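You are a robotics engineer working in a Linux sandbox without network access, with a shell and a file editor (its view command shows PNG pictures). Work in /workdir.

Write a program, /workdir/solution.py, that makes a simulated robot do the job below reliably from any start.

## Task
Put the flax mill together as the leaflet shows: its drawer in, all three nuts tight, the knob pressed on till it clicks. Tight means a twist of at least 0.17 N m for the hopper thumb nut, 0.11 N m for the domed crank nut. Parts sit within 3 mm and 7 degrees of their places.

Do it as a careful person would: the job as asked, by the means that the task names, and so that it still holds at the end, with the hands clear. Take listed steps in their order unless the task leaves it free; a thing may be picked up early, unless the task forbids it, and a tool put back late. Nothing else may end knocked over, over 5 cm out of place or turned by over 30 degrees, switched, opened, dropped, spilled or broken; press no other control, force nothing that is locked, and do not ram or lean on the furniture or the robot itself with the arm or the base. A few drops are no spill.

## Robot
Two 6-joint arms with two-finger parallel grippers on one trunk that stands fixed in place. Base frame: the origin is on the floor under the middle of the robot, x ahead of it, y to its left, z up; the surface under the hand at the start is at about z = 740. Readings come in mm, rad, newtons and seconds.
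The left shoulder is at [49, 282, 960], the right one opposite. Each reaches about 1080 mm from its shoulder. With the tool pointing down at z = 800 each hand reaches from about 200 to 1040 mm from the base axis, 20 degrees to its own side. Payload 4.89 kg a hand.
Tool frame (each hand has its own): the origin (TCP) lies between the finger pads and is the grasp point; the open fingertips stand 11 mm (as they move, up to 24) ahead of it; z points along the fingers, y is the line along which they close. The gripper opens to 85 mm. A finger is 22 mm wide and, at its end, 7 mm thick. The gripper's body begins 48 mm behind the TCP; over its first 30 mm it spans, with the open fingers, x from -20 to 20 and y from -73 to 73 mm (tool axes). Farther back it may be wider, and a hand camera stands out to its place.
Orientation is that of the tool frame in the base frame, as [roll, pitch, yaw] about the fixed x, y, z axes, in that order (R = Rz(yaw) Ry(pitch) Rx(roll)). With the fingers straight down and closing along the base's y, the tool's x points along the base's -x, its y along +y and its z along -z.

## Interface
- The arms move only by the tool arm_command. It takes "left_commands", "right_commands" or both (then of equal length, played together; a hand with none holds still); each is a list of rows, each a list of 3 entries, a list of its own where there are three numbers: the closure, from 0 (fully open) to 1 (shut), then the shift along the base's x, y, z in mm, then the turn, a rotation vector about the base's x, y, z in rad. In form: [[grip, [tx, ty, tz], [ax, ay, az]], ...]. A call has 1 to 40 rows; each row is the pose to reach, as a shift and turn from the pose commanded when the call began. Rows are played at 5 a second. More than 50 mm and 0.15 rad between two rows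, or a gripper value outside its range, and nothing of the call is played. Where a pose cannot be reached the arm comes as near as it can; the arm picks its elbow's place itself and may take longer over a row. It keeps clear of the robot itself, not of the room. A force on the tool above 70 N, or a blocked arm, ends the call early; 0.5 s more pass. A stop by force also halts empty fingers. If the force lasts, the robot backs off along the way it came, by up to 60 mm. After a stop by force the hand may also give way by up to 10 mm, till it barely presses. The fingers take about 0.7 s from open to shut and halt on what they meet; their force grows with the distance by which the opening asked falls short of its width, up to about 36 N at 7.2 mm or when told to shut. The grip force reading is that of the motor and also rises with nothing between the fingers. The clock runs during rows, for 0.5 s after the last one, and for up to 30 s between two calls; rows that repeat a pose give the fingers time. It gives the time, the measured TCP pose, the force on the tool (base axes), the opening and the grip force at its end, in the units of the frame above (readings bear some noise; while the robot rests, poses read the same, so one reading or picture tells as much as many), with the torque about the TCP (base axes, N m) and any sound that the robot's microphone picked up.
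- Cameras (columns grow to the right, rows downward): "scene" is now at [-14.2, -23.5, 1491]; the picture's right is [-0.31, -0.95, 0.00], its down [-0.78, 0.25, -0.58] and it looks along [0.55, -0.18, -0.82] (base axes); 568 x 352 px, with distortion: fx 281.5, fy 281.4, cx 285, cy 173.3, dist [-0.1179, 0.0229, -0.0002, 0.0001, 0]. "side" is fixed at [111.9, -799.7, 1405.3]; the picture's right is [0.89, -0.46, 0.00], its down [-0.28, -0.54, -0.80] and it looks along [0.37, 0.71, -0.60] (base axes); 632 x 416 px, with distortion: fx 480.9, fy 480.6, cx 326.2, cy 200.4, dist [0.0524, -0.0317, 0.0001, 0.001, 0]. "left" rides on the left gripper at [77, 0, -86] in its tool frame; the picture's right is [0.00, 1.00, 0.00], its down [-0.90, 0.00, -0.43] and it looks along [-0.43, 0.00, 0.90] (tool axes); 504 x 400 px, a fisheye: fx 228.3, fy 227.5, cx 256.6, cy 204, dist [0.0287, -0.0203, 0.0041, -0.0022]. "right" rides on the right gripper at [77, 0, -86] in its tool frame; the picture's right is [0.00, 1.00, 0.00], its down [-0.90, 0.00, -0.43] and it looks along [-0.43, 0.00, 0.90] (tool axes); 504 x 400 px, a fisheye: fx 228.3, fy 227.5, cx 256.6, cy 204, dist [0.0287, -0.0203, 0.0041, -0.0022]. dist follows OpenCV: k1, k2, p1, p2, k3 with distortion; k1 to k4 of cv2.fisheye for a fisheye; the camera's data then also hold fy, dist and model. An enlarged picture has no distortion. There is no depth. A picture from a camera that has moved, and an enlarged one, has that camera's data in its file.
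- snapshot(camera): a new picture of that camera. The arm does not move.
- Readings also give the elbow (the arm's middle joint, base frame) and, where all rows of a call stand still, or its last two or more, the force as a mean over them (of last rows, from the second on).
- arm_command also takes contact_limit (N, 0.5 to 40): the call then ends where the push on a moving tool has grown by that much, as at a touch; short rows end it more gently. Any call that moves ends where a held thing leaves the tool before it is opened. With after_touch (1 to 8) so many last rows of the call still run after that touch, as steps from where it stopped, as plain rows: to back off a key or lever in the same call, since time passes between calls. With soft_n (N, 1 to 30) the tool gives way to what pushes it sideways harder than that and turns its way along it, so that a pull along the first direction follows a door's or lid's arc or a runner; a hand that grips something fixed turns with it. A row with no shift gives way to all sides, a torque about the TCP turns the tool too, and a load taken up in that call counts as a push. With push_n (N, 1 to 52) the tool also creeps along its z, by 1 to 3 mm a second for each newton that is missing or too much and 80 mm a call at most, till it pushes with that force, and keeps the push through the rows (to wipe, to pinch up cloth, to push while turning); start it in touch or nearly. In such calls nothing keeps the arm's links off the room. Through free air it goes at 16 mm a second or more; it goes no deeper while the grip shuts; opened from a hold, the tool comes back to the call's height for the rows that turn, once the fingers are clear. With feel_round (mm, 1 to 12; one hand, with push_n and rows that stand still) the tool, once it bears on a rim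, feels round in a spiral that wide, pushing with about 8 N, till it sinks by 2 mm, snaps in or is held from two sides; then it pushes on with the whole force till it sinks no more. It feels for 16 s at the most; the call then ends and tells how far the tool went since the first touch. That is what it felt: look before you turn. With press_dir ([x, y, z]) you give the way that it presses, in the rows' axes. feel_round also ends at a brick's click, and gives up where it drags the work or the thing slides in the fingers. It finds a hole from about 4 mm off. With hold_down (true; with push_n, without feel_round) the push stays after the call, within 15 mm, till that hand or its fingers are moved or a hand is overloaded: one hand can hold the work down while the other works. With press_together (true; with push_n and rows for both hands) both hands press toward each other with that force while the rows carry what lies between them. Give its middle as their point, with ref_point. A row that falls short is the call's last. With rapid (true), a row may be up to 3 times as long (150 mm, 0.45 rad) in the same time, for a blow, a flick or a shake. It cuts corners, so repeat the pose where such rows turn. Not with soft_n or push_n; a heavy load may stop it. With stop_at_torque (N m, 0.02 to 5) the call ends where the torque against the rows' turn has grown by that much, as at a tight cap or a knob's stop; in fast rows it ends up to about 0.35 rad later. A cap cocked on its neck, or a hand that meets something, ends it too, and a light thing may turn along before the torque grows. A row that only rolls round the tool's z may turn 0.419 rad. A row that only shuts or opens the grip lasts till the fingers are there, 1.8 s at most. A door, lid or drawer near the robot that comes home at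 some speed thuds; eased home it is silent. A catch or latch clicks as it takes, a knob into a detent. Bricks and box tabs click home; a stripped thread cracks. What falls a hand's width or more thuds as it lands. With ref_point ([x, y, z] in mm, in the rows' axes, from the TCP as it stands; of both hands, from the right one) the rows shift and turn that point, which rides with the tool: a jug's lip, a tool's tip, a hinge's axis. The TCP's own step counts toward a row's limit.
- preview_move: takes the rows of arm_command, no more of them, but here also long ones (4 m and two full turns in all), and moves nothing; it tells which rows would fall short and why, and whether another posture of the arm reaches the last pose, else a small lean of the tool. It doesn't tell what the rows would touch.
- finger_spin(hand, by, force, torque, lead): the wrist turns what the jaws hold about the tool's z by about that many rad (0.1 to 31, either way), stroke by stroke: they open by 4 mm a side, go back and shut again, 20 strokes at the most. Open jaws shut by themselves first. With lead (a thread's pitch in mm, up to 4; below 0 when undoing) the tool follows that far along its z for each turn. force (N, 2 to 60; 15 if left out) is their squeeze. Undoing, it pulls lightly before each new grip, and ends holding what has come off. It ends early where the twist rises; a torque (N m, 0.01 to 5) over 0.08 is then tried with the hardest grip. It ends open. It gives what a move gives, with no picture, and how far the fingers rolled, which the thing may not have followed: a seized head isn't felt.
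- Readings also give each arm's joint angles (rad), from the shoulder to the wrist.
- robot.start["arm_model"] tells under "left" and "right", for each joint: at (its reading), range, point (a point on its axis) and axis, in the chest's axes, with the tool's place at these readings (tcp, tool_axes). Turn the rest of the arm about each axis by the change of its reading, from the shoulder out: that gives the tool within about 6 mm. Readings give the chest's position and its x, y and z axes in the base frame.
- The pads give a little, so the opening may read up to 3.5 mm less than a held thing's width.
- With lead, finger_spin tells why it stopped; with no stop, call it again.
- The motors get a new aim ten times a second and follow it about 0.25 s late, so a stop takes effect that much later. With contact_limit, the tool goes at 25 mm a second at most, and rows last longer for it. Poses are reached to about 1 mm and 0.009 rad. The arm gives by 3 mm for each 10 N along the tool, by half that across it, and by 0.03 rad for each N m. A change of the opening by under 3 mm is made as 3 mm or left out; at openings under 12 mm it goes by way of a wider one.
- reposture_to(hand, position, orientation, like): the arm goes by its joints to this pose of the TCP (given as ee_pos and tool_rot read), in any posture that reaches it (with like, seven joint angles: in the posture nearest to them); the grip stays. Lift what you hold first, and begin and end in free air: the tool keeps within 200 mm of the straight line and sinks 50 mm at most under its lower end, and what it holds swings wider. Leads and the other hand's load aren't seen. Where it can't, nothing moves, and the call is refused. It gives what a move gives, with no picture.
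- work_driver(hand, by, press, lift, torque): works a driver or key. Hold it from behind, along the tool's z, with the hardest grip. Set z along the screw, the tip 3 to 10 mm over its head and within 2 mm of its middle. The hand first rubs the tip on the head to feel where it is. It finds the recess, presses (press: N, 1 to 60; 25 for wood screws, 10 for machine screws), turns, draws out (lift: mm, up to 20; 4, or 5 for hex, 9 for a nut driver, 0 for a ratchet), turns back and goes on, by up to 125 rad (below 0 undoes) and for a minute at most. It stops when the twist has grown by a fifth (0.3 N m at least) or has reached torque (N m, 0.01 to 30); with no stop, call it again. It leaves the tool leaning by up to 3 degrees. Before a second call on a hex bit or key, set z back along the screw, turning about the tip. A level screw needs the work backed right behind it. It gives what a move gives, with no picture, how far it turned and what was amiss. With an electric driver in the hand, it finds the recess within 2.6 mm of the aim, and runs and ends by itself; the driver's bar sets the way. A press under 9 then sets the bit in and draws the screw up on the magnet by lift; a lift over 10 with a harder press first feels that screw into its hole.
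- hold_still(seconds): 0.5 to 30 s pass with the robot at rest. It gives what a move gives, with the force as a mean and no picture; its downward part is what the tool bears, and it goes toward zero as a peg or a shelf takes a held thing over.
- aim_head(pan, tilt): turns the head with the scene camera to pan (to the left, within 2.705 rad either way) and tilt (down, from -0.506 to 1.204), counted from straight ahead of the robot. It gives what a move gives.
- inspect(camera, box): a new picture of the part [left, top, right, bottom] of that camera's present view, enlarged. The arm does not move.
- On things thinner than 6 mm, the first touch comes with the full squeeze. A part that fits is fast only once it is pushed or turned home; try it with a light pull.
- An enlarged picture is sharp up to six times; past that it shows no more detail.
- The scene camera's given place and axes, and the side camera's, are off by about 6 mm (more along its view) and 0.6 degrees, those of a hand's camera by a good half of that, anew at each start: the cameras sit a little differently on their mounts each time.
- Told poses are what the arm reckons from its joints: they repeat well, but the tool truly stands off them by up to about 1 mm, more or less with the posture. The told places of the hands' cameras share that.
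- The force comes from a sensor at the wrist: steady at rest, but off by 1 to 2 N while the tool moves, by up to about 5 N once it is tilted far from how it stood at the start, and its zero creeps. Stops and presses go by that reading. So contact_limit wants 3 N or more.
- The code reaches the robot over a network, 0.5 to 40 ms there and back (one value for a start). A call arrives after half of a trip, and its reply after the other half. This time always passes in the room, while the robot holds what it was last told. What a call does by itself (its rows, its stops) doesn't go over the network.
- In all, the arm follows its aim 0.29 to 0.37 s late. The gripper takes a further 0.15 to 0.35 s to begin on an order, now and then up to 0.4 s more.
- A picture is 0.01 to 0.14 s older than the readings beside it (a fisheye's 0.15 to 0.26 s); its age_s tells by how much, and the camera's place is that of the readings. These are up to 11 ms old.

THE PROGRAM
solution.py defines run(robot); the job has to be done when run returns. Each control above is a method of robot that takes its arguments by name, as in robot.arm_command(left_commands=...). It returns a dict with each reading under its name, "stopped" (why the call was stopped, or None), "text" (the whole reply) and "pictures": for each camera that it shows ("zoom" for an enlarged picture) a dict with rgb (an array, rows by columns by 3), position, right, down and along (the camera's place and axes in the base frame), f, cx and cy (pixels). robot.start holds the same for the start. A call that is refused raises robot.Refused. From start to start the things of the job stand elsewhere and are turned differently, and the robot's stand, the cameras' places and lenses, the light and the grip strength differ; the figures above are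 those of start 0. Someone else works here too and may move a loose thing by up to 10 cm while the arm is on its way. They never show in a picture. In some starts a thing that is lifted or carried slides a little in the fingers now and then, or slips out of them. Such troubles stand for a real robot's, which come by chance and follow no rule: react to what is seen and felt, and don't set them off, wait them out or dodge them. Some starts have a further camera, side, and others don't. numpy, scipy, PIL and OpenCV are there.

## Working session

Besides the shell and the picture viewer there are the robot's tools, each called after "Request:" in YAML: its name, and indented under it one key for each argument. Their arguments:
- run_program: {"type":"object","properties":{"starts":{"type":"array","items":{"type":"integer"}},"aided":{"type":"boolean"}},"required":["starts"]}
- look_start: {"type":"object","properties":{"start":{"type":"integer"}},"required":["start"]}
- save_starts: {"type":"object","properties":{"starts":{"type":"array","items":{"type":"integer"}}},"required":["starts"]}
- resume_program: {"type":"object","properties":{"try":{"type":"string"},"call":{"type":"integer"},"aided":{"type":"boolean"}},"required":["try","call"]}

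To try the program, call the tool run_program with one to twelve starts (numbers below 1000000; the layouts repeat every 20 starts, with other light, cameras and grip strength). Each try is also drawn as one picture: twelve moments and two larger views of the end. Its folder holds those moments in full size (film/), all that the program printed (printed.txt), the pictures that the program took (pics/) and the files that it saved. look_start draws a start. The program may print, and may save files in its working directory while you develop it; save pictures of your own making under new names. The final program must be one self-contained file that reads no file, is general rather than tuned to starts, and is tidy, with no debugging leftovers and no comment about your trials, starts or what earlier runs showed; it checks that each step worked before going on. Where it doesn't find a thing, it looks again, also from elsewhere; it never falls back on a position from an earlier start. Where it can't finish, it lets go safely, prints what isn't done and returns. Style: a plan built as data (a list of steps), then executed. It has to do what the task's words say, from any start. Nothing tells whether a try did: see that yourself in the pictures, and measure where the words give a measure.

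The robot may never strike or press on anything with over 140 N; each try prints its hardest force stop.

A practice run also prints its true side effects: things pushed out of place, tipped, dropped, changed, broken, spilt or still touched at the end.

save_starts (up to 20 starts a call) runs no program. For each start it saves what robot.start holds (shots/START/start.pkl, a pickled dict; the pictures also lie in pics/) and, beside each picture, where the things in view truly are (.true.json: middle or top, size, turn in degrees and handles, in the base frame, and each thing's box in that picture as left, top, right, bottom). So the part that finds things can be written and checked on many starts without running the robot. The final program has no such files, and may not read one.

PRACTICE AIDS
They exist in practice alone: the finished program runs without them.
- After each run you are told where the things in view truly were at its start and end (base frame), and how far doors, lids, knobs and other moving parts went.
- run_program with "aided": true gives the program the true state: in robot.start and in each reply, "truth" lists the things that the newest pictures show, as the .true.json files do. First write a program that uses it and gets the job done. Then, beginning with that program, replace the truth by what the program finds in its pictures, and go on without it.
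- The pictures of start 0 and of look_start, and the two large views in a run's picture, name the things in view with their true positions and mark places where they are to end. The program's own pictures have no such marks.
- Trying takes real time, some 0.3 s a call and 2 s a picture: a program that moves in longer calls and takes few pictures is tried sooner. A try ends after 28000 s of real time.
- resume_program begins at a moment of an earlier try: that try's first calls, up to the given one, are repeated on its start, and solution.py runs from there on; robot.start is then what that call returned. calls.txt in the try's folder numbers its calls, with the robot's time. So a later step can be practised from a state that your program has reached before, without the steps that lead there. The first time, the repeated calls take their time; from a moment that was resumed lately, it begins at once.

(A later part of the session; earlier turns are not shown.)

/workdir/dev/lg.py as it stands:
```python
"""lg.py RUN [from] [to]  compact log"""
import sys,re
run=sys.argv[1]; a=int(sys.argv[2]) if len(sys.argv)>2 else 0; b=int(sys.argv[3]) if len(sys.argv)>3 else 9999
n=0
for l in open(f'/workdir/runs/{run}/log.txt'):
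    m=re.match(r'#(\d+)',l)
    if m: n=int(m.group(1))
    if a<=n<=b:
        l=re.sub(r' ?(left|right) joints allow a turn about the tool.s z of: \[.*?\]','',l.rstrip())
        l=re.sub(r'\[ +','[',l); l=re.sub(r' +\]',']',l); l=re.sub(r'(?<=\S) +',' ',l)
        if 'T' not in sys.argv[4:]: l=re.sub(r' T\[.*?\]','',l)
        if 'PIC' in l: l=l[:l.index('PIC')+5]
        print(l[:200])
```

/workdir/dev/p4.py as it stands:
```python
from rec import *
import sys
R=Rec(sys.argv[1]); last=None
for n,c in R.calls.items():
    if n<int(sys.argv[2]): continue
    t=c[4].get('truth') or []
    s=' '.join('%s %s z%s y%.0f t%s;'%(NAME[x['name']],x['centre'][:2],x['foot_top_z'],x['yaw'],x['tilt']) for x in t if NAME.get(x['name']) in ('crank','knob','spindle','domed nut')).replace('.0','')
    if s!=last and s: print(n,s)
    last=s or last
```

```bash
cd /workdir; python3 dev/lg.py 024_start7 0 130 | grep -v "PIC" | cut -c1-165 | sed -n '22,130p'
```

```text
      match body 0.45 moved [-1. -1.1 0.]
   = set_up_camera [0. 49.] mount [2.5 -2.5 2.] [-0.4 -0.1 -0.3] body [513.1 -49.8 740.] y-84.6 t0.0 ERR [-0.9 0.2 0.] y0.4 tt0
#30 t38 set_up_camera>park>travel L22 [400.3 500.6 1090.4] y0 o85.2 F[0.2 0. 0.]
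#31 t41 set_up_camera>travel R10 [533.1 -159.5 1070.2] y0 o85.2 F[-0.3 -0.2 0.2]
#33 t43 set_up_camera>travel R6 [533.5 20.3 1070.1] y0 o85.2 F[-0.1 -0.5 -0.5]
#35 t45 set_up_camera>travel R7 [453.5 -55.3 875.2] y5 o85.2 F[0.5 -0.1 0.1]
#37 t50 set_up_camera>travel R24 [572.6 -43.8 874.6] y-174 o85.2 F[-0.7 -0.4 0.]
      match body 0.23 moved [-6.1 -3.9 0.]
      match body 0.29 moved [-3.9 -3.9 0.]
      match body 0.36 moved [-1.1 -2.8 0.]
      match body 0.46 moved [1.7 -2.8 0.]
      match body 0.41 moved [5.5 -2.8 0.]
      match body 0.33 moved [9.4 -2.7 0.]
      match body 0.26 moved [12.2 -1.7 0.]
      match body 0.49 moved [-1.1 4.4 0.]
      match body 0.48 moved [0. 2.8 0.]
      match body 0.47 moved [0. 2.8 0.]
      match body 0.46 moved [1.7 -2.8 0.]
   = set_up_camera [0. 46.] mount [-1.3 2.7 3.4] [0.3 -0.4 0.2] body [514.2 -49.9 740.] y-84.8 t0.0 ERR [0.2 0.1 0.] y0.2 tt0
   = find_mill True MB 201
   = look_round
        leaflet [700. 64.3 740.] y-0.6 t0.0 ERR [53.5 -1.4 0.] y0.4 tt0
        body [513.1 -49.9 740.] y95.2 t0.0 ERR [-0.9 0.1 0.] y0.2 tt0
        drawer [269.6 399.4 740.] y-175.5 t0.0 ERR [-0.6 1.5 0.] y-0.5 tt0
        hopper [424.6 182.6 740.] y80.1 t0.0 ERR [-0.4 1.6 0.] y-0.9 tt0
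        cover [448.2 -301.7 740.] y-0.0 t0.0 ERR [-2.8 0.3 0.] y0.0 tt0
        crank [522.9 238.9 740.] y-47.9 t0.0 ERR [-1.5 2.7 0.] y0.1 tt0
        ring [258.7 189.3 740.] y-0.0 t0.0 ERR [-1.3 1.3 0.] y18.0 tt0
        spindle [368.9 39.1 740.] y-0.0 t0.0 ERR [-0.1 0.1 0.] y-21.0 tt0
        knob [343.4 -16.7 740.] y-0.0 t0.0 ERR [-0.6 0.3 0.] y0.0 tt0
        collar [252.6 -191.1 740.] y-0.0 t0.0 ERR [-1.4 0.9 0.] y0.0 tt0
        thumb nut [370.5 -150. 740.] y-0.0 t0.0 ERR [-0.5 1. 0.] y0.0 tt0
        bush [361.2 -254.2 740.] y-0.0 t0.0 ERR [-1.8 0.8 0.] y0.0 tt0
        domed nut [475.4 -176.5 740.] y-0.0 t0.0 ERR [-1.6 -0.5 0.] y0.0 tt0
        thumb nut [519.4 138. 740.] y-0.0 t0.0 ERR [-0.6 1. 0.] y0.0 tt0
PRINT Done: find the parts.
STEP 1 start the drawer in its slot
#39 t72 cpu17 move_aside>examine>park>travel R23 [400.1 -500. 1089.7] y-0 o85.2 F[0.4 0.1 -0.4]
#40 t75 move_aside>examine>travel L8 [311.5 322.7 897.5] y-30 o85.2 F[0. -0.5 -0.1]
#42 t79 move_aside>examine>travel L17 [312.4 322.5 897.6] y-150 o85.2 F[0.4 -0.3 -0.5]
   = examine [0.42] drawer [270. 398.5 740.] y-175.4 t0.0 ERR [-0.2 0.6 0.] y-0.4 tt0
#44 t79 cpu6 move_aside>first_reached>reaches left hand would fall short: row 5, 6, 7, 8, 9, 10 (row 5: the arm would meet the robot's body; short by 3.0 mm and 0.17
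#45 t79 move_aside>first_reached>reaches left hand would fall short: row 5, 6, 7, 8, 9, 10 (row 5: the arm would meet the robot's body; short by 2.0 mm and 0.175 rad
#46 t79 move_aside>first_reached>reaches left hand would fall short: row 4 (row 4: the arm would meet the robot's body; short by 27.0 mm and 0.0 rad; no clear postur
#48 t90 move_aside>travel L18 [274. 352.1 812.3] y-85 o70.5 F[1.2 -1.5 1.4]
#49 t92 move_aside>grab L4 [274. 352. 772.7] y-85 o70.5 F[1.8 -2. 2.2] contact=5
#50 t94 move_aside>grab>open L1 [273.9 352. 772.8] y-86 o56.0 F[1.5 -1.9 2.2]
#52 t97 move_aside>put_down>travel L12 [339.9 305.3 788.6] y-90 o56.0 F[1.3 -1.6 1.1]
#53 t99 move_aside>put_down L1 [340.2 305.5 772.5] y-90 o56.0 F[2. -1.9 2.4] contact=4 STOP 1 (left): TOUCH
#54 t100 move_aside>put_down>release>open L1 [340.2 305.5 772.5] y-90 o70.5 F[1.8 -1.7 1.7]
#55 t101 move_aside>put_down L3 [340.1 305.3 881.3] y-90 o70.5 F[1.1 -1.7 1.4]
#57 t108 pick>travel L31 [339.6 357.8 878.6] y90 o70.5 F[-0.1 -1.3 0.3]
      match drawer 0.46 moved [-0.8 0. 0.]
   = sight True drawer [339.1 352.2 740.3] y-179.9 t0.3 ERR [-0.9 0.2 0.3] y0.1 tt0
#60 t111 pick>travel L7 [339.1 338.3 807.2] y90 o69.9 F[-0.3 -0.8 0.3]
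      match drawer 0.49 moved [0.6 -0.3 0.]
   = sight True drawer [339.7 352.2 740.3] y-179.7 t0.3 ERR [-0.3 0.2 0.3] y0.3 tt0
#62 t114 pick>grab L4 [339.7 338.1 770.3] y90 o69.9 F[0.1 -0.3 0.6] contact=5
#63 t116 pick>grab>open L1 [339.7 338.1 770.4] y90 o56.0 F[-0.4 -0.2 0.4]
      match drawer 0.47 moved [-0.8 -1.1 0.]
   = pick True score 0.48 drawer [339. 351.4 740.3] y-179.8 t0.3 ERR [-1. 0.4 0.3] y0.2 tt0 HOLD [19.2 -0.2 8.3]
#65 t121 inspect_host>travel L20 [647.5 -38.5 891.7] y5 o56.0 F[-0.1 -0.4 -1.]
      match body 0.48 moved [0. 0. 0.]
   = sight_mill body [512.8 -49.8 740.] y95.5 t0.0 ERR [-1.2 0.2 0.] y0.5 tt0
   = inspect_host body [512.8 -49.8 740.] y95.6 t0.0 ERR [-1.2 0.2 0.] y0.6 tt0
#67 t123 L5 [648. -37.7 828.5] y5 o56.0 F[-2.1 -1. 0.8]
#68 t125 L3 [649. -37.5 799.2] y5 o56.0 F[0.5 -0.4 -0.9] contact=5 STOP 1 (left): TOUCH
PRINT Trying to start the drawer in its slot: something lies in front of the slot.
#69 t130 start_afresh>let_go L2 [648.8 -37.1 892.2] y5 o56.0 F[-0.3 -0.8 -1.] contact=30
#70 t130 start_afresh>let_go R1 [400. -499.9 1089.8] y-0 o85.2 F[-0.2 -0.2 -0.6] contact=30
#72 t135 start_afresh>let_go>put_down>travel L16 [620.4 339.2 785.6] y90 o56.0 F[-0.2 -0.6 0.]
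#73 t136 start_afresh>let_go>put_down L1 [621. 339.3 770.1] y90 o56.0 F[0.1 -0.3 0.7] contact=4 STOP 1 (left): TOUCH
#74 t137 start_afresh>let_go>put_down>release>open L1 [621. 339.3 770.1] y90 o70.5 F[-0.3 0. 0.3]
#75 t138 start_afresh>let_go>put_down L3 [620.7 339.3 878.9] y90 o70.5 F[-0.6 -1.1 -0.8]
#76 t143 start_afresh>look_round>overlook L19 [520.2 239.5 1189.8] y0 o85.2 F[-0.2 -0.6 0.]
#77 t146 start_afresh>look_round>overlook R13 [519.5 -239.5 1189.4] y-0 o85.2 F[-0.4 -0.7 -1.]
#86 t149 start_afresh>look_round>overlook L9 [660.1 149. 1190.] y0 o85.2 F[-0.2 0. -0.4]
#87 t151 start_afresh>look_round>overlook R9 [659.5 -150.1 1189.8] y-0 o85.2 F[-0.1 -0.8 -0.7]
   = find_mill True MB 216
   = look_round
        leaflet [667.3 61.5 740.] y2.6 t0.0 ERR [0.6 1.6 0.] y-0.4 tt0
        body [513.9 -49.8 740.] y95.6 t0.0 ERR [-0.1 0.2 0.] y0.6 tt0
        drawer [620.6 352.5 740.4] y179.9 t0.6 ERR [-0.4 -0.5 0.4] y-0.1 tt0
        hopper [424.6 182.6 740.] y80.1 t0.0 ERR [-0.4 1.6 0.] y-0.9 tt0
        cover [448.2 -301.7 740.] y-0.0 t0.0 ERR [-2.8 0.3 0.] y0.0 tt0
        crank [522.9 238.9 740.] y-47.9 t0.0 ERR [-1.5 2.7 0.] y0.1 tt0
        ring [258.7 189.3 740.] y-0.0 t0.0 ERR [-1.3 1.3 0.] y18.0 tt0
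        spindle [368.9 39.1 740.] y-0.0 t0.0 ERR [-0.1 0.1 0.] y-21.0 tt0
        knob [343.4 -16.7 740.] y-0.0 t0.0 ERR [-0.6 0.3 0.] y0.0 tt0
        collar [252.6 -191.1 740.] y-0.0 t0.0 ERR [-1.4 0.9 0.] y0.0 tt0
        thumb nut [370.5 -150. 740.] y-0.0 t0.0 ERR [-0.5 1. 0.] y0.0 tt0
        bush [361.2 -254.2 740.] y-0.0 t0.0 ERR [-1.8 0.8 0.] y0.0 tt0
        domed nut [475.4 -176.5 740.] y-0.0 t0.0 ERR [-1.6 -0.5 0.] y0.0 tt0
        thumb nut [519.4 138. 740.] y-0.0 t0.0 ERR [-0.6 1. 0.] y0.0 tt0
STEP 1 start the drawer in its slot
#96 t159 cpu5 make_room>draw_body_back>take_hold>park>travel L10 [399.4 499.5 1089.8] y0 o85.2 F[0.1 -0.5 0.5]
#98 t162 make_room>draw_body_back>take_hold>travel R14 [474.9 -18.9 873.2] y96 o40.0 F[-0.3 -0.7 -0.4]
      match body 0.51 moved [-0. -1.1 0.]
   = sight_mill body [514.1 -50.7 740.] y95.1 t0.0 ERR [0.1 -0.7 -0.] y0.1 tt0
#100 t164 make_room>draw_body_back>take_hold R4 [478.2 -53.8 858.3] y95 o40.0 F[0. -0.4 -0.3]
#101 t166 make_room>draw_body_back>take_hold>grab R4 [478.2 -53.6 833.6] y95 o40.0 F[0.1 -0.6 0.3] contact=5
#102 t168 make_room>draw_body_back>take_hold>grab>open R1 [478.1 -53.5 833.6] y95 o32.0 F[0.6 0.3 -0.1]
#103 t170 make_room>draw_body_back R1 [445.5 -57. 833.6] y95 o32.0 F[4.3 1.2 -0.5] contact=25
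#104 t171 make_room>draw_body_back>release>open R1 [445.4 -57. 833.6] y95 o40.0 F[0.4 -0.4 -0.6]
#105 t173 make_room>draw_body_back R4 [443.4 -57.3 885.] y96 o40.0 F[-0.6 -0.5 -1.]
      match body 0.56 moved [0. 1.1 0.]
   = sight_mill body [482. -53.4 740.2] y94.7 t0.3 ERR [1. 0.6 0.2] y-0.3 tt0
#107 t176 move_aside>examine>park>travel R12 [399.1 -499.3 1090.4] y-0 o40.0 F[-0.7 0.5 -0.8]
#108 t179 move_aside>examine>travel L10 [620.2 320.8 897.8] y-30 o85.2 F[-0.3 -1. 0.7]
```

View /workdir/runs/024_start7/film.png

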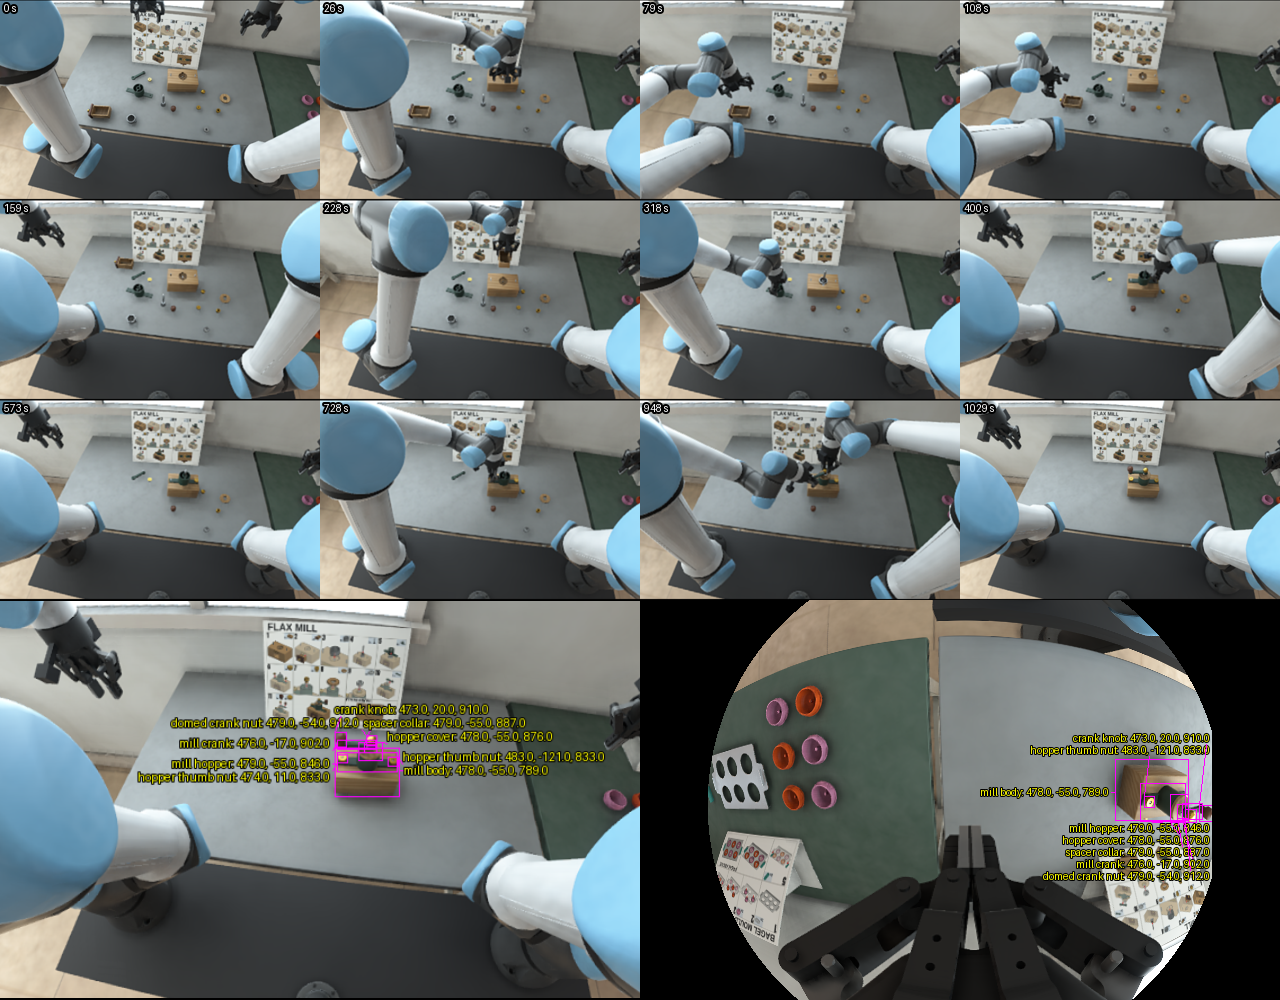

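```bash
cd /workdir && cat dev/rec.py; python3 dev/lg.py 024_start7 0 20 | cut -c1-150 | head -30; grep -h "leaflet \[" runs/020*/log.txt runs/024*/log.txt | cut -c1-120
```

```text
from off import *
import zlib,os
from PIL import Image
class FakeRobot:
    def __init__(s,start): s.start=dict(start,text=start.get('text',''))
class Rec:
    def __init__(s,run):
        s.dir='/workdir/runs/'+run; d=pickle.loads(zlib.decompress(open(s.dir+'/rec.pkl','rb').read()))
        s.calls={c[0]:c for c in d['calls']}; s.states=d['states']; s.start=d['start']
        s.files=dict(zip(s.pics()[::-1],sorted(glob.glob(s.dir+'/pics/*_zoom.png'),key=lambda f:-int(os.path.basename(f).split('_')[0]))))
    def job(s,n):
        st=s.calls[n][5]; job=Job(FakeRobot(s.start))
        for k,d in st['things'].items(): vars(job.things[k]).update(pickle.loads(pickle.dumps(d)))
        for h,d in zip(job.hands,st['hands']):
            vars(h).update({k:v for k,v in d.items() if k[0]!='_'}); h.load=job.things.get(d['_load']); vars(h.camera).update(pickle.loads(pickle.dumps(d['_cam'])))
        vars(job).update(st['job'])
        return job
    def pic(s,n):
        return dict(s.calls[n][4]['pictures']['zoom'],rgb=np.array(Image.open(s.files[n]).convert('RGB')))
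    def view(s,*ns,with_load=True,camera=None):
        job=s.job(ns[0]); hand=job.hands[s.calls[ns[0]][3]['camera']=='right']
        hid=hand.bodies(hand.tool)
        v=View(camera or hand.camera,[s.pic(n) for n in ns],hid[:1]+hid[2:]*with_load); v.job=job; v.hand=hand; v.n=ns[0]
        return v
    def truth(s,n,kind,near=None):
        t=s.calls[n][4].get('truth') or []; t=t.get('things',t) if isinstance(t,dict) else t
        Fs=[tframe(x)[1] for x in t if NAME.get(x['name'])==kind]
        if not Fs: return None
        return min(Fs,key=lambda F:apart(F,near)) if near is not None else Fs[0]
    def pics(s,word=''): return [n for n,c in s.calls.items() if c[1]=='inspect' and word in c[2]]
def fmt(F): return '%s y%.1f t%.1f'%(np.round(F[:3,3],1),np.degrees(yaw_of(F)),np.degrees(tilt_of(F)))
def label(im,t): cv2.putText(im,str(t),(4,16),0,0.55,(0,255,255),1,cv2.LINE_AA); return im
STEP 0 find the parts
#1 t3 overlook L10 [519.7 239.8 1190.] y-0 o85.2 F[-0.1 -0.1 0.3]
#2 t5 overlook R8 [519.6 -240.5 1190.5] y0 o85.2 F[0. -0.7 0.1]
#3 t5 overlook PIC l
#4 t5 overlook PIC l
#5 t5 overlook PIC l
#6 t5 overlook PIC l
#7 t5 overlook PIC r
#8 t5 overlook PIC r
#9 t5 overlook PIC r
#10 t5 overlook PIC r
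#11 t8 overlook L9 [660.2 149.6 1190.1] y-0 o85.2 F[0.2 -0.2 -0.3]
#12 t10 overlook R9 [660.1 -150.2 1189.4] y0 o85.2 F[0.2 0.2 0.1]
#13 t10 overlook PIC l
#14 t10 overlook PIC l
#15 t10 overlook PIC l
#16 t10 overlook PIC l
#17 t10 overlook PIC r
#18 t10 overlook PIC r
#19 t10 overlook PIC r
#20 t10 overlook PIC r
   = find_mill True MB 176
        leaflet [ 769.9 -155.   740. ] y-1.0 t0.0 ERR [2.4 1.  0. ] y-1.0 tt0
        leaflet [ 769.9 -152.7  740. ] y-1.0 t0.0 ERR [2.4 3.3 0. ] y-1.0 tt0
        leaflet [ 769.9 -152.8  740. ] y-1.0 t0.0 ERR [2.4 3.2 0. ] y-1.0 tt0
        leaflet [717.7 166.2 740. ] y-6.3 t0.0 ERR [ 4.7 -1.8  0. ] y-0.3 tt0
        leaflet [854.1  24.9 740. ] y21.0 t0.0 ERR [ 141.1 -143.2    0. ] y27.0 tt0
        leaflet [716.3 165.4 740. ] y-5.8 t0.0 ERR [ 3.3 -2.7  0. ] y0.2 tt0
        leaflet [717.7 166.2 740. ] y-6.3 t0.0 ERR [ 4.7 -1.8  0. ] y-0.3 tt0
        leaflet [769.9  56.4 740. ] y-0.6 t0.0 ERR [0.4 0.7 0. ] y0.4 tt0
        leaflet [769.9  56.4 740. ] y-0.6 t0.0 ERR [0.4 0.7 0. ] y0.4 tt0
        leaflet [717.2  10.5 740. ] y1.6 t0.0 ERR [5.7 1.2 0. ] y0.6 tt0 (old)
        leaflet [717.2  10.4 740. ] y1.6 t0.0 ERR [5.7 1.1 0. ] y0.6 tt0
        leaflet [717.2  10.5 740. ] y1.6 t0.0 ERR [5.7 1.2 0. ] y0.6 tt0
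        leaflet [717.2   7.9 740. ] y1.6 t0.0 ERR [ 5.7 -1.4  0. ] y0.6 tt0
        leaflet [717.2   7.9 740. ] y1.6 t0.0 ERR [ 5.7 -1.4  0. ] y0.6 tt0
        leaflet [ 673.7 -173.7  740. ] y-2.6 t0.0 ERR [3.1 0.3 0. ] y0.4 tt0
        leaflet [645.  -20.1 740. ] y-5.2 t0.0 ERR [ 3.1 -0.5  0. ] y-0.2 tt0
        leaflet [645.  -20.2 740. ] y-5.2 t0.0 ERR [ 3.1 -0.6  0. ] y-0.2 tt0
        leaflet [700.   65.9 740. ] y-1.5 t0.0 ERR [53.5  0.2  0. ] y-0.5 tt0
        leaflet [700.   64.3 740. ] y-0.5 t0.0 ERR [53.5 -1.3  0. ] y0.5 tt0
        leaflet [700.2  66.  740. ] y-1.6 t0.0 ERR [53.7  0.3  0. ] y-0.6 tt0
        leaflet [660.5 -41.8 740. ] y-2.6 t0.0 ERR [ 4.  -0.1  0. ] y-0.6 tt0
        leaflet [660.5 -41.8 740. ] y-2.6 t0.0 ERR [ 4.  -0.1  0. ] y-0.6 tt0
        leaflet [713.3 -41.9 740. ] y-2.6 t0.0 ERR [56.7 -0.3  0. ] y-0.6 tt0
        leaflet [872.9  14.1 740. ] y-2.1 t0.0 ERR [ 2.3 -1.3  0. ] y-0.1 tt0
        leaflet [872.9  14.2 740. ] y-2.1 t0.0 ERR [ 2.3 -1.1  0. ] y-0.1 tt0 (old)
        leaflet [872.9  16.7 740. ] y-2.1 t0.0 ERR [2.3 1.4 0. ] y-0.1 tt0 (old)
        leaflet [872.9  14.1 740. ] y-2.1 t0.0 ERR [ 2.3 -1.3  0. ] y-0.1 tt0 (old)
        leaflet [685.5 141.1 740. ] y-9.4 t0.0 ERR [57.8  5.   0. ] y-0.4 tt0
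        leaflet [685.5 141.1 740. ] y-9.4 t0.0 ERR [57.8  5.   0. ] y-0.4 tt0
        leaflet [684.  138.8 740. ] y-8.9 t0.0 ERR [56.3  2.7  0. ] y0.1 tt0 (old)
        leaflet [631.2 136.5 740. ] y-8.9 t0.0 ERR [3.6 0.4 0. ] y0.1 tt0 (old)
        leaflet [629.9 136.3 740. ] y-8.9 t0.0 ERR [2.2 0.2 0. ] y0.1 tt0 (old)
        leaflet [684. 139. 740.] y-8.9 t0.0 ERR [56.3  2.9  0. ] y0.1 tt0 (old)
        leaflet [700.   64.3 740. ] y-0.6 t0.0 ERR [53.5 -1.4  0. ] y0.4 tt0
        leaflet [667.3  61.5 740. ] y2.6 t0.0 ERR [0.6 1.6 0. ] y-0.4 tt0
```

```bash
cd /workdir && python3 dev/lg.py 024_start5 195 352 | grep -v "PIC" | grep -v "overlook" | cut -c1-165 | grep -v "^        " | head -150
```

```text
   = examine [0.48] bush [242.3 -311.5 740.] y-0.0 t0.0 ERR [0.3 -0.5 -0.] y0.0 tt0
#197 t501 move_aside>travel R26 [246.4 -311.5 790.6] y-0 o36.0 F[0.2 0.6 0.7]
#198 t502 move_aside>grab R4 [246.6 -311.5 772.4] y-0 o36.0 F[0.3 0.9 0.2] contact=5
#199 t504 move_aside>grab>open R1 [246.6 -311.5 772.5] y-0 o21.9 F[0.5 0.7 0.3]
#201 t508 move_aside>put_down>travel R18 [320.1 -275.4 788.5] y90 o21.9 F[0.2 -0.4 0.]
#202 t510 move_aside>put_down R1 [319.6 -275.4 771.9] y90 o21.9 F[0.2 -0.5 0.] contact=4 STOP 1 (right): TOUCH
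#203 t511 move_aside>put_down>release>open R1 [319.6 -275.8 772.9] y90 o35.7 F[0.2 -0.6 0.2]
#204 t512 move_aside>put_down R4 [319.9 -276.3 952.3] y90 o35.7 F[1.1 0.1 0.2]
#206 t516 pick>travel R13 [339. -274.2 950.1] y15 o35.7 F[0.5 -0.2 0.5]
      match bush 0.52 moved [-1. -0.4 0.]
      match bush 0.52 moved [0.3 0. 0.]
      match domed nut 0.38 moved [1.3 0.3 0.]
   = sight True bush [318.9 -280.1 739.8] y90.5 t0.1 ERR [0.9 -0.1 -0.2] y0.0 tt0
#209 t519 pick>travel R10 [318.6 -280.1 792.5] y0 o35.7 F[0.6 -0.5 0.7]
      match bush 0.01 moved [1. 5.5 0.]
      match bush 0.01 moved [3.6 4.9 0.]
      match domed nut 0.01 moved [4.1 4.9 0.]
      match domed nut 0.01 moved [4.1 4.9 0.]
PRINT Trying to put the flanged bush in: the bush is not where it was.
#211 t520 start_afresh>let_go L1 [399.5 500.1 1089.6] y-0 o66.9 F[0.5 -0.6 -0.4] contact=30
#212 t527 start_afresh>let_go R4 [318.7 -280. 950.3] y0 o35.7 F[0.6 -0.3 0.1] contact=30
   = find_mill True MB 254
   = look_round
STEP 10 put the flanged bush in
#233 t549 cpu8 park>travel L10 [399.2 499.6 1089.7] y-0 o85.2 F[0.1 -0.1 0.2]
#234 t553 is_seated>travel R16 [323.3 -28.6 887.2] y30 o85.2 F[0.8 -0.2 0.1]
      match bush 0.03 moved [-3.3 -2.4 0.]
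#236 t559 is_seated>travel R25 [323.3 -28.6 887.3] y-90 o85.2 F[0.3 -0.3 0.8]
      match bush 0.03 moved [0.9 3.3 0.]
   = is_seated False bush [258. -281.2 740.] y-0.0 t0.0 ERR [1. -1.2 0.] y0.0 tt0
#238 t563 move_aside>examine>travel R16 [280.7 -262.3 826.4] y-120 o85.2 F[0.7 -0.3 0.]
#240 t569 move_aside>examine>travel R27 [281.4 -261.9 826.3] y-0 o85.2 F[0.5 0.2 0.8]
   = examine [0.47, 0.2, 0.2] bush [257.3 -280.2 740.] y-0.0 t0.0 ERR [0.3 -0.2 -0.] y0.0 tt0
#242 t575 move_aside>examine>travel R13 [280.2 -261.3 826.5] y-0 o85.2 F[0.7 -0.1 0.5]
#244 t580 move_aside>examine>travel R23 [280.8 -260.8 826.1] y90 o85.2 F[0.5 -0.4 0.6]
   = examine [0.5] bush [257.5 -280.5 740.] y0.0 t0.0 ERR [0.5 -0.5 -0.] y0.0 tt0
#247 t584 move_aside>travel R15 [257.5 -276. 791.1] y90 o36.0 F[0.1 -0.6 0.3]
#248 t586 move_aside>grab R4 [257.3 -276. 772.8] y90 o36.0 F[1.7 -0.5 0.5] contact=5
#249 t588 move_aside>grab>open R1 [257.3 -276. 772.7] y90 o21.9 F[1.5 -0.5 0.5]
#251 t590 move_aside>put_down>travel R9 [299.8 -235.6 788.3] y90 o21.9 F[0.1 0.1 -0.2]
#252 t592 move_aside>put_down R1 [299.7 -236. 771.9] y90 o21.9 F[1.1 -0.6 0.3] contact=4 STOP 1 (right): TOUCH
#253 t593 move_aside>put_down>release>open R1 [299.6 -236. 771.9] y90 o35.7 F[1.1 -0.6 0.5]
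#254 t595 move_aside>put_down R4 [300.2 -235.8 952.6] y90 o35.7 F[0.7 -0.3 -0.2]
#256 t598 pick>travel R13 [319.3 -235.3 950.8] y15 o35.7 F[-0.4 -0.6 0.]
      match bush 0.53 moved [0. 0.1 0.]
      match bush 0.53 moved [0. 0. 0.]
      match domed nut 0.37 moved [1.3 0.6 0.]
   = sight True bush [300. -240.3 739.8] y-0.0 t0.0 ERR [-0. -0.3 -0.2] y0.0 tt0
#259 t600 pick>travel R9 [299.5 -240.2 792.3] y15 o35.7 F[0.4 0. 0.6]
      match bush 0.48 moved [0.3 0.3 0.]
      match bush 0.48 moved [0. 0. 0.]
      match domed nut 0.40 moved [5. 1.7 0.]
   = sight True bush [300.2 -239.9 739.8] y-0.0 t0.0 ERR [0.2 0.1 -0.2] y0.0 tt0
#261 t602 pick>grab R4 [300.9 -239.8 775.8] y15 o35.7 F[0.9 0.1 0.4] contact=5
#262 t604 pick>grab>open R1 [300.9 -239.9 775.7] y15 o21.3 F[0.9 0.1 0.5]
      match bush 0.41 moved [-0.1 0.6 0.]
   = pick True score 0.43 bush [300.1 -239.4 739.8] y15.3 t0.0 ERR [0.1 0.6 -0.2] y0.0 tt0 HOLD [0.9 0.1 24.7]
#264 t608 inspect_host>travel R18 [323.6 -28.2 962.2] y51 o21.3 F[0.1 -0.5 0.4]
      match mill 0.33 moved [0.6 0.6 0.]
   = sight_mill body [323.8 -27.9 740.] y155.7 t0.0 ERR [0.8 0.1 -0.] y0.7 tt0
      match spindle 0.35 moved [0. 0. 0.]
   = inspect_host spindle [323.8 -27.9 808.] y-57.7 t0.0 ERR [0.8 0.1 -0.] y2.3 tt0
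#267 t612 lower R6 [324.8 -27.6 956.7] y51 o21.3 F[0.5 -0.1 0.2]
   = sight_load slid [0.1 42.6] bush [324.3 -27.7 920.8] y50.8 t0.4 ERR [0.3 0.3 -0.2] y0.0 tt0 HOLD [0.9 0.4 24.7]
#269 t616 lower R5 [324.7 -27.3 896.8] y51 o21.3 F[1.1 0.2 1.2] contact=5 STOP 5 (right): TOUCH
#270 t617 leave>release>open R1 [324.6 -27.4 896.7] y51 o31.5 F[0.7 0.1 0.7]
#271 t621 leave>is_seated>travel R18 [324. -29. 916.9] y120 o31.5 F[0.2 0.3 0.5]
      match bush 0.47 moved [0. 0. 0.]
   = is_seated True bush [323.9 -28. 861.] y50.7 t0.0 ERR [0.9 0. -0.] y0.0 tt0
PRINT Done: put the flanged bush in.
STEP 11 put the cover on
#274 t626 pick>travel R18 [410. -223.1 950.2] y15 o71.7 F[0.9 0.7 0.]
      match cover 0.54 moved [-0.3 0.2 0.]
   = sight True cover [390.4 -228. 740.] y0.0 t0.0 ERR [0.4 -0. 0.] y0.0 tt0
#277 t628 pick>travel R9 [390.2 -228.4 772.7] y15 o71.7 F[0.7 -0.1 0.5]
      match cover 0.49 moved [0. 0.7 0.]
   = sight True cover [390.2 -227.4 740.] y0.0 t0.0 ERR [0.2 0.6 -0.] y0.0 tt0
#279 t630 pick>grab R4 [390.3 -227.4 760.7] y15 o71.7 F[0.5 0.1 0.6] contact=5
#280 t632 pick>grab>open R1 [390.2 -227.4 760.8] y15 o57.9 F[0.7 0.5 0.4]
      match cover 0.42 moved [0.3 0.5 0.]
   = pick True score 0.42 cover [390.3 -226.8 740.] y15.0 t0.0 ERR [0.3 0.2 -0.] y0.0 tt0 HOLD [0.1 0.4 15.8]
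#282 t636 inspect_host>travel R16 [346.3 -1.1 947.3] y51 o57.9 F[0.2 -0.5 0.3]
      match mill 0.32 moved [0. 0. 0.]
   = sight_mill body [324. -27.9 740.] y155.6 t0.0 ERR [1. 0.1 -0.] y0.6 tt0
      match bush 0.47 moved [0. -0.3 0.]
   = inspect_host bush [324.1 -28.2 861.] y50.6 t0.0 ERR [1.1 -0.2 -0.] y0.0 tt0
#285 t640 lower R6 [323.9 -28.8 941.8] y51 o57.9 F[0.6 0.1 0.2]
   = sight_load slid [0.3 51.1] cover [323.7 -28.4 921.] y50.6 t0.4 ERR [0.7 0.6 0.] y0.0 tt0 HOLD [0.7 0.5 15.8]
#287 t643 lower R4 [324.3 -28.5 892.8] y51 o57.9 F[0.2 -0.1 0.8] contact=5 STOP 4 (right): TOUCH
#288 t644 leave>release>open R1 [324.2 -28.5 892.7] y51 o68.1 F[-0.1 -0.8 0.7]
#289 t647 leave>is_seated>travel R8 [324.3 -28.5 921.5] y60 o68.1 F[0.1 0. 0.7]
      match cover 0.50 moved [0.2 -0.2 0.]
   = is_seated True cover [324.1 -28.2 872.] y50.6 t0.0 ERR [0.1 -0.2 -0.] y0.0 tt0
PRINT Done: put the cover on.
STEP 12 put the spacer collar on
#291 t650 park>travel R14 [399.8 -499.9 1090.1] y0 o68.1 F[-0.5 -0.1 -0.2]
#293 t654 pick>travel L12 [462.7 61.4 937.8] y-60 o39.9 F[0.2 -0.3 -0.2]
      match collar 0.49 moved [0. 0.4 0.]
   = sight True collar [453.2 79.7 740.] y0.0 t0.0 ERR [0.2 -0.3 0.] y0.0 tt0
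#296 t657 pick>travel L13 [453.3 80.2 781.4] y-45 o39.9 F[0.2 0.1 -0.1]
      match collar 0.52 moved [-1.1 0.6 0.]
   = sight True collar [452.2 80.3 740.] y-0.0 t0.0 ERR [-0.8 0.3 0.] y0.0 tt0
#298 t659 pick>grab L4 [452.4 80.3 765.9] y-45 o39.9 F[0.2 -0.3 -0.1] contact=5
#299 t660 pick>grab>open L1 [452.4 80.3 765.8] y-45 o26.4 F[0. -0.2 0.4]
      match collar 0.50 moved [-0.2 -0.7 0.]
   = pick True score 0.51 collar [452. 79.5 740.] y-45.0 t0.0 ERR [-1. 0.5 0.] y0.0 tt0 HOLD [-1.3 -0.6 20.8]
#301 t664 inspect_host>travel L15 [337.1 -59.9 952.6] y-70 o26.4 F[0.2 -0.3 -1.1]
      match mill 0.39 moved [-1.2 0.6 0.]
   = sight_mill body [322.5 -27.3 740.] y155.5 t0.0 ERR [-0.5 0.7 0.] y0.5 tt0
      match spindle 0.36 moved [-0.2 0. 0.]
   = inspect_host spindle [322.3 -27.3 808.] y-58.8 t0.1 ERR [-0.7 0.7 0.] y1.2 tt0
#304 t668 lower L6 [323.5 -26.9 946.7] y-69 o26.4 F[0.4 -0.4 -0.4]
   = sight_load slid [0.1 34.] collar [322.8 -27.3 921.1] y-69.4 t0.1 ERR [-1.2 0.7 0.1] y0.0 tt0 HOLD [-1.2 0. 20.7]
#306 t671 lower L4 [323.4 -27.2 907.7] y-69 o26.4 F[0. -0.5 0.2] contact=5 STOP 4 (left): TOUCH
#307 t672 leave>release>open L1 [323.4 -27.2 907.7] y-69 o36.3 F[0. -0.3 -0.1]
#308 t675 leave>is_seated>travel L10 [322.3 -27.2 932.7] y-60 o36.3 F[0.2 -0.3 -0.5]
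      match collar 0.31 moved [0.4 -0.4 0.]
   = is_seated True collar [322.5 -27.4 882.] y-69.5 t0.0 ERR [-1.5 0.6 0.] y0.0 tt0
PRINT Done: put the spacer collar on.
STEP 13 put the crank on
#310 t679 park>travel L15 [400.2 499.7 1090.1] y-0 o36.3 F[0. -0.8 0.1]
#311 t683 pick>move_aside>examine>travel R18 [471.5 -33.7 832.1] y30 o84.9 F[0.2 0.3 0.]
#313 t689 pick>move_aside>examine>travel R23 [471.9 -33.9 826.4] y120 o84.9 F[-0.1 0.1 -0.3]
   = examine [0.41] crank [455.5 -64.1 740.] y60.7 t0.0 ERR [-0.4 -1.2 0.] y-0.3 tt0
#316 t698 pick>move_aside>travel R30 [491. -1.3 794.9] y-29 o26.4 F[0.2 -0.2 0.2]
#317 t700 pick>move_aside>grab R4 [490.9 -1.1 779.4] y-29 o26.4 F[0.5 -0.2 0.7] contact=5
#318 t701 pick>move_aside>grab>open R1 [490.9 -1.1 779.3] y-29 o6.9 F[0.4 -0.1 0.7]
#320 t704 pick>move_aside>put_down>travel R9 [526.4 26.4 794.9] y-45 o6.9 F[0.3 -0.1 -0.5]
#321 t706 pick>move_aside>put_down R1 [526.9 26.3 779.4] y-45 o6.9 F[0.2 0.2 2.] contact=4 STOP 1 (right): TOUCH
#322 t707 pick>move_aside>put_down>release>open R1 [526.9 26.3 779.4] y-45 o20.7 F[0.3 0.1 0.9]
#323 t708 pick>move_aside>put_down R4 [526.2 26.3 951.1] y-45 o20.7 F[0. 0. -0.4]
   = pick False score 0.42 crank [475.5 -24.4 740.] y44.8 t0.1 ERR [19.6 38.4 0.] y-16.2 tt0 (old)
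#324 t711 park>travel R12 [399.3 -500.7 1089.5] y0 o20.7 F[0.1 0.3 0.2]
#326 t716 pick>travel L19 [478.9 -20.5 949.7] y-135 o27.3 F[0.4 -0.4 -0.3]
      match crank 0.48 moved [-0.4 0.5 0.]
   = sight True crank [475.1 -24.1 740.] y44.6 t0.1 ERR [-1. -1.1 0.] y-0.4 tt0
#329 t719 pick>travel L12 [493.4 -6.2 796.4] y-135 o27.3 F[0.4 -0.6 -0.1]
      match crank 0.46 moved [-0.3 0.5 0.]
   = sight True crank [474.5 -23.8 740.] y44.4 t0.1 ERR [-1.5 -0.8 0.] y-0.6 tt0
#331 t722 pick>grab L4 [492.3 -5.4 766.1] y-136 o27.3 F[0.4 -0.4 -0.1] contact=5
#332 t723 pick>grab>open L1 [492.8 -5.3 766.1] y-136 o13.5 F[0.5 -0.6 0.]
      match crank 0.41 moved [0. 0.8 0.]
   = pick True score 0.39 crank [474.3 -23.1 740.] y44.5 t0.1 ERR [-1.3 -1.6 0.] y0.5 tt0 HOLD [11.6 -0.2 13.1]
#334 t728 inspect_host>travel L21 [365.6 -12.1 952.7] y-59 o13.5 F[0.8 -0.2 -1.1]
      match mill 0.33 moved [0. -0.6 0.]
   = sight_mill body [322.5 -27.8 740.] y155.3 t0.0 ERR [-0.5 0.2 0.] y0.3 tt0
      match spindle 0.37 moved [-0.1 0. 0.]
   = inspect_host spindle [322.1 -27.8 808.] y-42.8 t0.1 ERR [-0.9 0.2 -0.] y17.2 tt0
#337 t732 lower L7 [303.5 -9.8 947.3] y-43 o13.5 F[0.2 -0.6 -1.2]
   = sight_load slid [0.1 38.6] crank [321.1 -26.9 921.3] y137.0 t0.3 ERR [0.3 -0.8 0.3] y-0.0 tt0 HOLD [11.5 -0.2 13.4]
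```

```bash
cd /workdir && python3 dev/lg.py 024_start5 337 375 | grep -v "PIC" | grep -v "overlook" | cut -c1-165 | grep -v "^        " | head -30; python3 dev/p4.py 024_start5 334 | head -10 | cut -c1-150; cat dev/off.py; grep -h "inspect_host spindle" runs/02*/log.txt | cut -c1-110
```

```text
#337 t732 lower L7 [303.5 -9.8 947.3] y-43 o13.5 F[0.2 -0.6 -1.2]
   = sight_load slid [0.1 38.6] crank [321.1 -26.9 921.3] y137.0 t0.3 ERR [0.3 -0.8 0.3] y-0.0 tt0 HOLD [11.5 -0.2 13.4]
#339 t734 lower L4 [305. -11.2 925.4] y-43 o13.5 F[0.4 -0.6 -0.5] contact=5 STOP 4 (left): TOUCH
#340 t736 lower L5 [300.5 -15. 927.4] y-29 o13.5 F[1.4 -0.7 -1.1]
#341 t737 lower L1 [301.3 -15.7 925.3] y-28 o13.5 F[0.5 -0.6 0.] contact=5 STOP 1 (left): TOUCH
#342 t739 lower L7 [308.8 -6.5 927.6] y-57 o13.5 F[0.6 -0.9 -0.6]
#343 t741 lower L1 [309.2 -6.5 917.9] y-57 o13.5 F[0.9 -1.5 0.9] contact=5 STOP 1 (left): TOUCH
#344 t742 leave>release>open L1 [309.2 -6.5 917.9] y-57 o23.7 F[0.4 -0.2 0.1]
#345 t745 leave>is_seated>travel L9 [295.1 -2.1 944.8] y-60 o23.7 F[0.3 -0.5 -0.2]
      match crank 0.17 moved [0.5 -1.3 0.]
#347 t749 leave>is_seated>travel L19 [295.2 -2. 944.6] y30 o23.7 F[0.3 -0.6 0.]
      match crank 0.12 moved [0.2 -1.7 0.]
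   = is_seated False crank None
PRINT Trying to put the crank on: the crank is not to be seen in its place.
#349 t750 start_afresh>let_go L1 [295.2 -2.1 951.] y30 o23.7 F[0.2 -0.5 -0.4] contact=30
#350 t751 start_afresh>let_go R1 [399.4 -500.5 1089.8] y0 o20.7 F[0.2 -0.2 -0.2] contact=30
   = find_mill True MB 265
334 spindle [323, -28] z[808, 912] y30 t0; crank [360, -2] z[926, 952] y121 t0; domed nut [550, -72] z[740, 758] y-52 t0; knob [455, -139] z[740, 773]
337 spindle [323, -28] z[808, 912] y30 t0; crank [295, -2] z[921, 946] y137 t0; domed nut [550, -72] z[740, 758] y-52 t0; knob [455, -139] z[740, 773]
339 spindle [323, -28] z[808, 912] y30 t0; crank [297, -3] z[899, 925] y137 t1; domed nut [550, -72] z[740, 758] y-52 t0; knob [455, -139] z[740, 773]
340 spindle [323, -28] z[808, 912] y30 t0; crank [290, -9] z[900, 927] y151 t1; domed nut [550, -72] z[740, 758] y-52 t0; knob [455, -139] z[740, 773]
341 spindle [323, -28] z[808, 912] y30 t0; crank [291, -10] z[897, 926] y152 t2; domed nut [550, -72] z[740, 758] y-52 t0; knob [455, -139] z[740, 773
342 spindle [323, -28] z[808, 912] y30 t0; crank [302, 4] z[901, 927] y123 t1; domed nut [550, -72] z[740, 758] y-52 t0; knob [455, -139] z[740, 773] 
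343 spindle [323, -28] z[808, 912] y30 t0; crank [303, 3] z[891, 918] y123 t1; domed nut [550, -72] z[740, 758] y-52 t0; knob [455, -139] z[740, 773] 
344 spindle [323, -28] z[808, 912] y32 t1; crank [303, 4] z[877, 922] y122 t13; domed nut [550, -72] z[740, 758] y-52 t0; knob [455, -139] z[740, 773]
import sys,glob,pickle,time,json
sys.path.insert(0,'/workdir/dev')
src=''.join(open(f).read() for f in sorted(glob.glob('/workdir/src/[a-z]_*.py')))
open('/workdir/dev/prog.py','w').write(src)
from prog import *
import prog
from layouts import layout
np.set_printoptions(precision=2,suppress=True,linewidth=170)
NAME={'mill body':'body','meal drawer':'drawer','burr ring':'ring','burr spindle':'spindle','mill hopper':'hopper','flanged bush':'bush','hopper cover':'cover','spacer collar':'collar','mill crank':'crank','hopper thumb nut':'thumb nut','domed crank nut':'domed nut','crank knob':'knob','leaflet':'leaflet'}
OFF={'crank':shift(-35.3),'drawer':shift(y=-32),'leaflet':turn(z=pi/2)@shift(-96.5)}
def tframe(t):
    k=NAME[t['name']]
    return k,pose(t['centre'][:2]+[t['foot_top_z'][0]],np.radians(t['yaw']))@OFF.get(k,np.eye(4))
def truth(s): return [tframe(t) for t in layout(s%20) if t['name'] in NAME]
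def pview(cam,*files):
    ds=[pickle.load(open('/workdir/runs/'+f+'.pkl','rb')) for f in files]; d=ds[0]
    v=View(cam,[d['pic'] for d in ds],[(fingers(round(d.get('open',85))),pose(d['p'],rot=d['R']))]); v.d=d
    return v
def overlay(v,bodies,S=1.0,k=0,others=None):
    p=v.pictures[k]
    im=cv2.resize((255*(p['rgb'][...,::-1]/255.)**0.8).astype(np.uint8),None,fx=S,fy=S,interpolation=cv2.INTER_CUBIC)
    for sh,F in bodies:
        P,_,_=v.edges(sh,F,[b for b in (bodies if others is None else others) if b[1] is not F]); q=apply(inv(v.frame),P)
        for u in q[:,:2]/q[:,2:]*p['f']+[p['cx'],p['cy']]:
            if abs(u).max()<3000: cv2.circle(im,tuple(int(k) for k in np.round(((u+0.5)*S-0.5)*16)),14,(0,0,255),-1,cv2.LINE_AA,4)
    return im
def sheet(ims,out,cols):
    h=max(i.shape[0] for i in ims); w=max(i.shape[1] for i in ims)
    ims=[np.pad(i,((0,h-i.shape[0]),(0,w-i.shape[1]),(0,0))) for i in ims]
    while len(ims)%cols: ims.append(ims[0]*0)
    cv2.imwrite(out,np.vstack([np.hstack(ims[i:i+cols]) for i in range(0,len(ims),cols)]))
   = inspect_host spindle [566.8  18.  808. ] y54.2 t0.1 ERR [-0.2  1.   0. ] y2.2 tt0
   = inspect_host spindle [566.9  18.2 808. ] y52.8 t0.0 ERR [-0.1  1.2  0. ] y0.8 tt0
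   = inspect_host spindle [567.   16.8 808. ] y50.0 t0.1 ERR [ 0.  -0.2  0. ] y-2.0 tt0
   = inspect_host spindle [566.1  17.9 808. ] y45.3 t0.2 ERR [ 0.1 -0.1  0. ] y-4.7 tt1
   = inspect_host spindle [574.7 -45.6 808. ] y-39.7 t0.1 ERR [-1.3  0.4  0. ] y0.3 tt0
   = inspect_host spindle [574.9 -45.7 808. ] y-41.4 t0.1 ERR [-1.1  0.3  0. ] y-1.4 tt0
   = inspect_host spindle [574.6 -45.9 808. ] y-45.3 t0.1 ERR [-1.4  0.1  0. ] y-5.3 tt0
   = inspect_host spindle [573.  -45.5 808. ] y-69.2 t0.2 ERR [-2.   0.5  0. ] y-26.2 tt1
   = inspect_host spindle [365.1 178.9 808. ] y57.7 t0.0 ERR [1.1 0.9 0. ] y-1.3 tt0
   = inspect_host spindle [364.2 177.7 808. ] y61.9 t0.1 ERR [ 0.2 -0.3  0. ] y2.9 tt0
   = inspect_host spindle [365.3 178.6 808. ] y63.4 t0.0 ERR [ 1.3  0.6 -0. ] y4.4 tt0
   = inspect_host spindle [542.1 -41.4 808. ] y-43.8 t0.1 ERR [-0.9  0.6 -0. ] y-2.8 tt0
   = inspect_host spindle [542.  -41.4 808. ] y-39.6 t0.1 ERR [-1.   0.6  0. ] y1.4 tt0
   = inspect_host spindle [542.7 -41.6 808. ] y-36.5 t0.1 ERR [-0.3  0.4 -0. ] y4.5 tt0
   = inspect_host spindle [542.  -41.6 808. ] y-34.8 t0.2 ERR [-1.   0.4 -0. ] y2.2 tt1
   = inspect_host spindle [ 498.2 -183.1  808. ] y-50.9 t0.1 ERR [-0.8 -0.1  0. ] y-0.9 tt0
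   = inspect_host spindle [ 498.5 -183.3  808. ] y-50.4 t0.0 ERR [-0.5 -0.3  0. ] y-0.4 tt0
   = inspect_host spindle [ 498.6 -182.8  808. ] y-51.0 t0.1 ERR [-0.4 -0.8  0. ] y-1.0 tt0
   = inspect_host spindle [ 498.3 -182.   808. ] y-30.0 t0.1 ERR [-0.7  0.   0. ] y20.0 tt1
   = inspect_host spindle [462.3 -45.4 808. ] y-50.8 t0.0 ERR [ 1.3 -0.4 -0. ] y-1.8 tt0
   = inspect_host spindle [462.4 -45.8 808. ] y-48.7 t0.0 ERR [ 0.4 -0.8 -0. ] y0.3 tt0
   = inspect_host spindle [706.6 -11.9 808. ] y-39.0 t0.1 ERR [-0.4  0.1  0. ] y-2.0 tt0
   = inspect_host spindle [706.4 -12.2 808. ] y-38.8 t0.1 ERR [-0.6 -0.2  0. ] y-1.8 tt0
   = inspect_host spindle [706.1 -11.5 808. ] y-71.5 t0.2 ERR [0.1 0.5 0. ] y5.5 tt0
   = inspect_host spindle [705.  -10.5 808. ] y-89.5 t0.1 ERR [-1.   1.5  0. ] y-16.5 tt1
   = inspect_host spindle [705.9 -12.  808. ] y-87.0 t0.1 ERR [-0.1  0.   0. ] y-12.0 tt0
   = inspect_host spindle [706.1 -11.7 808. ] y-73.5 t0.2 ERR [-0.9  0.3  0. ] y1.5 tt0
   = inspect_host spindle [706.9 -11.3 808. ] y-83.7 t0.2 ERR [-0.1  0.7  0. ] y-8.7 tt0
   = inspect_host spindle [706.5 -11.1 808. ] y-89.3 t0.2 ERR [-0.5 -0.1  0. ] y-13.3 tt0
   = inspect_host spindle [706.1 -10.6 808. ] y-87.4 t0.2 ERR [-0.9  0.4  0. ] y-9.4 tt1
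   = inspect_host spindle [582.9 -65.6 808. ] y43.5 t0.1 ERR [0.9 0.4 0. ] y-2.5 tt0
   = inspect_host spindle [583.1 -65.5 808. ] y43.6 t0.1 ERR [1.1 0.5 0. ] y-2.4 tt0
   = inspect_host spindle [583.1 -66.1 808. ] y50.6 t0.1 ERR [ 1.1 -0.1 -0. ] y4.6 tt0
   = inspect_host spindle [580.2 -65.4 808. ] y80.4 t0.0 ERR [-2.8  0.6 -0. ] y31.4 tt1
   = inspect_host spindle [323.8 -27.9 808. ] y-57.7 t0.0 ERR [ 0.8  0.1 -0. ] y2.3 tt0
   = inspect_host spindle [322.3 -27.3 808. ] y-58.8 t0.1 ERR [-0.7  0.7  0. ] y1.2 tt0
   = inspect_host spindle [322.1 -27.8 808. ] y-42.8 t0.1 ERR [-0.9  0.2 -0. ] y17.2 tt0
   = inspect_host spindle [479.3 -54.5 808.2] y45.6 t0.0 ERR [0.3 0.5 0.2] y2.6 tt0
   = inspect_host spindle [478.8 -54.3 808.2] y44.6 t0.1 ERR [-0.2  0.7  0.2] y1.6 tt0
   = inspect_host spindle [478.2 -55.3 808.2] y44.2 t0.1 ERR [-0.8 -0.3  0.2] y1.2 tt0
   = inspect_host spindle [478.3 -54.1 808.2] y80.2 t0.2 ERR [0.3 0.9 0.2] y37.2 tt1
```

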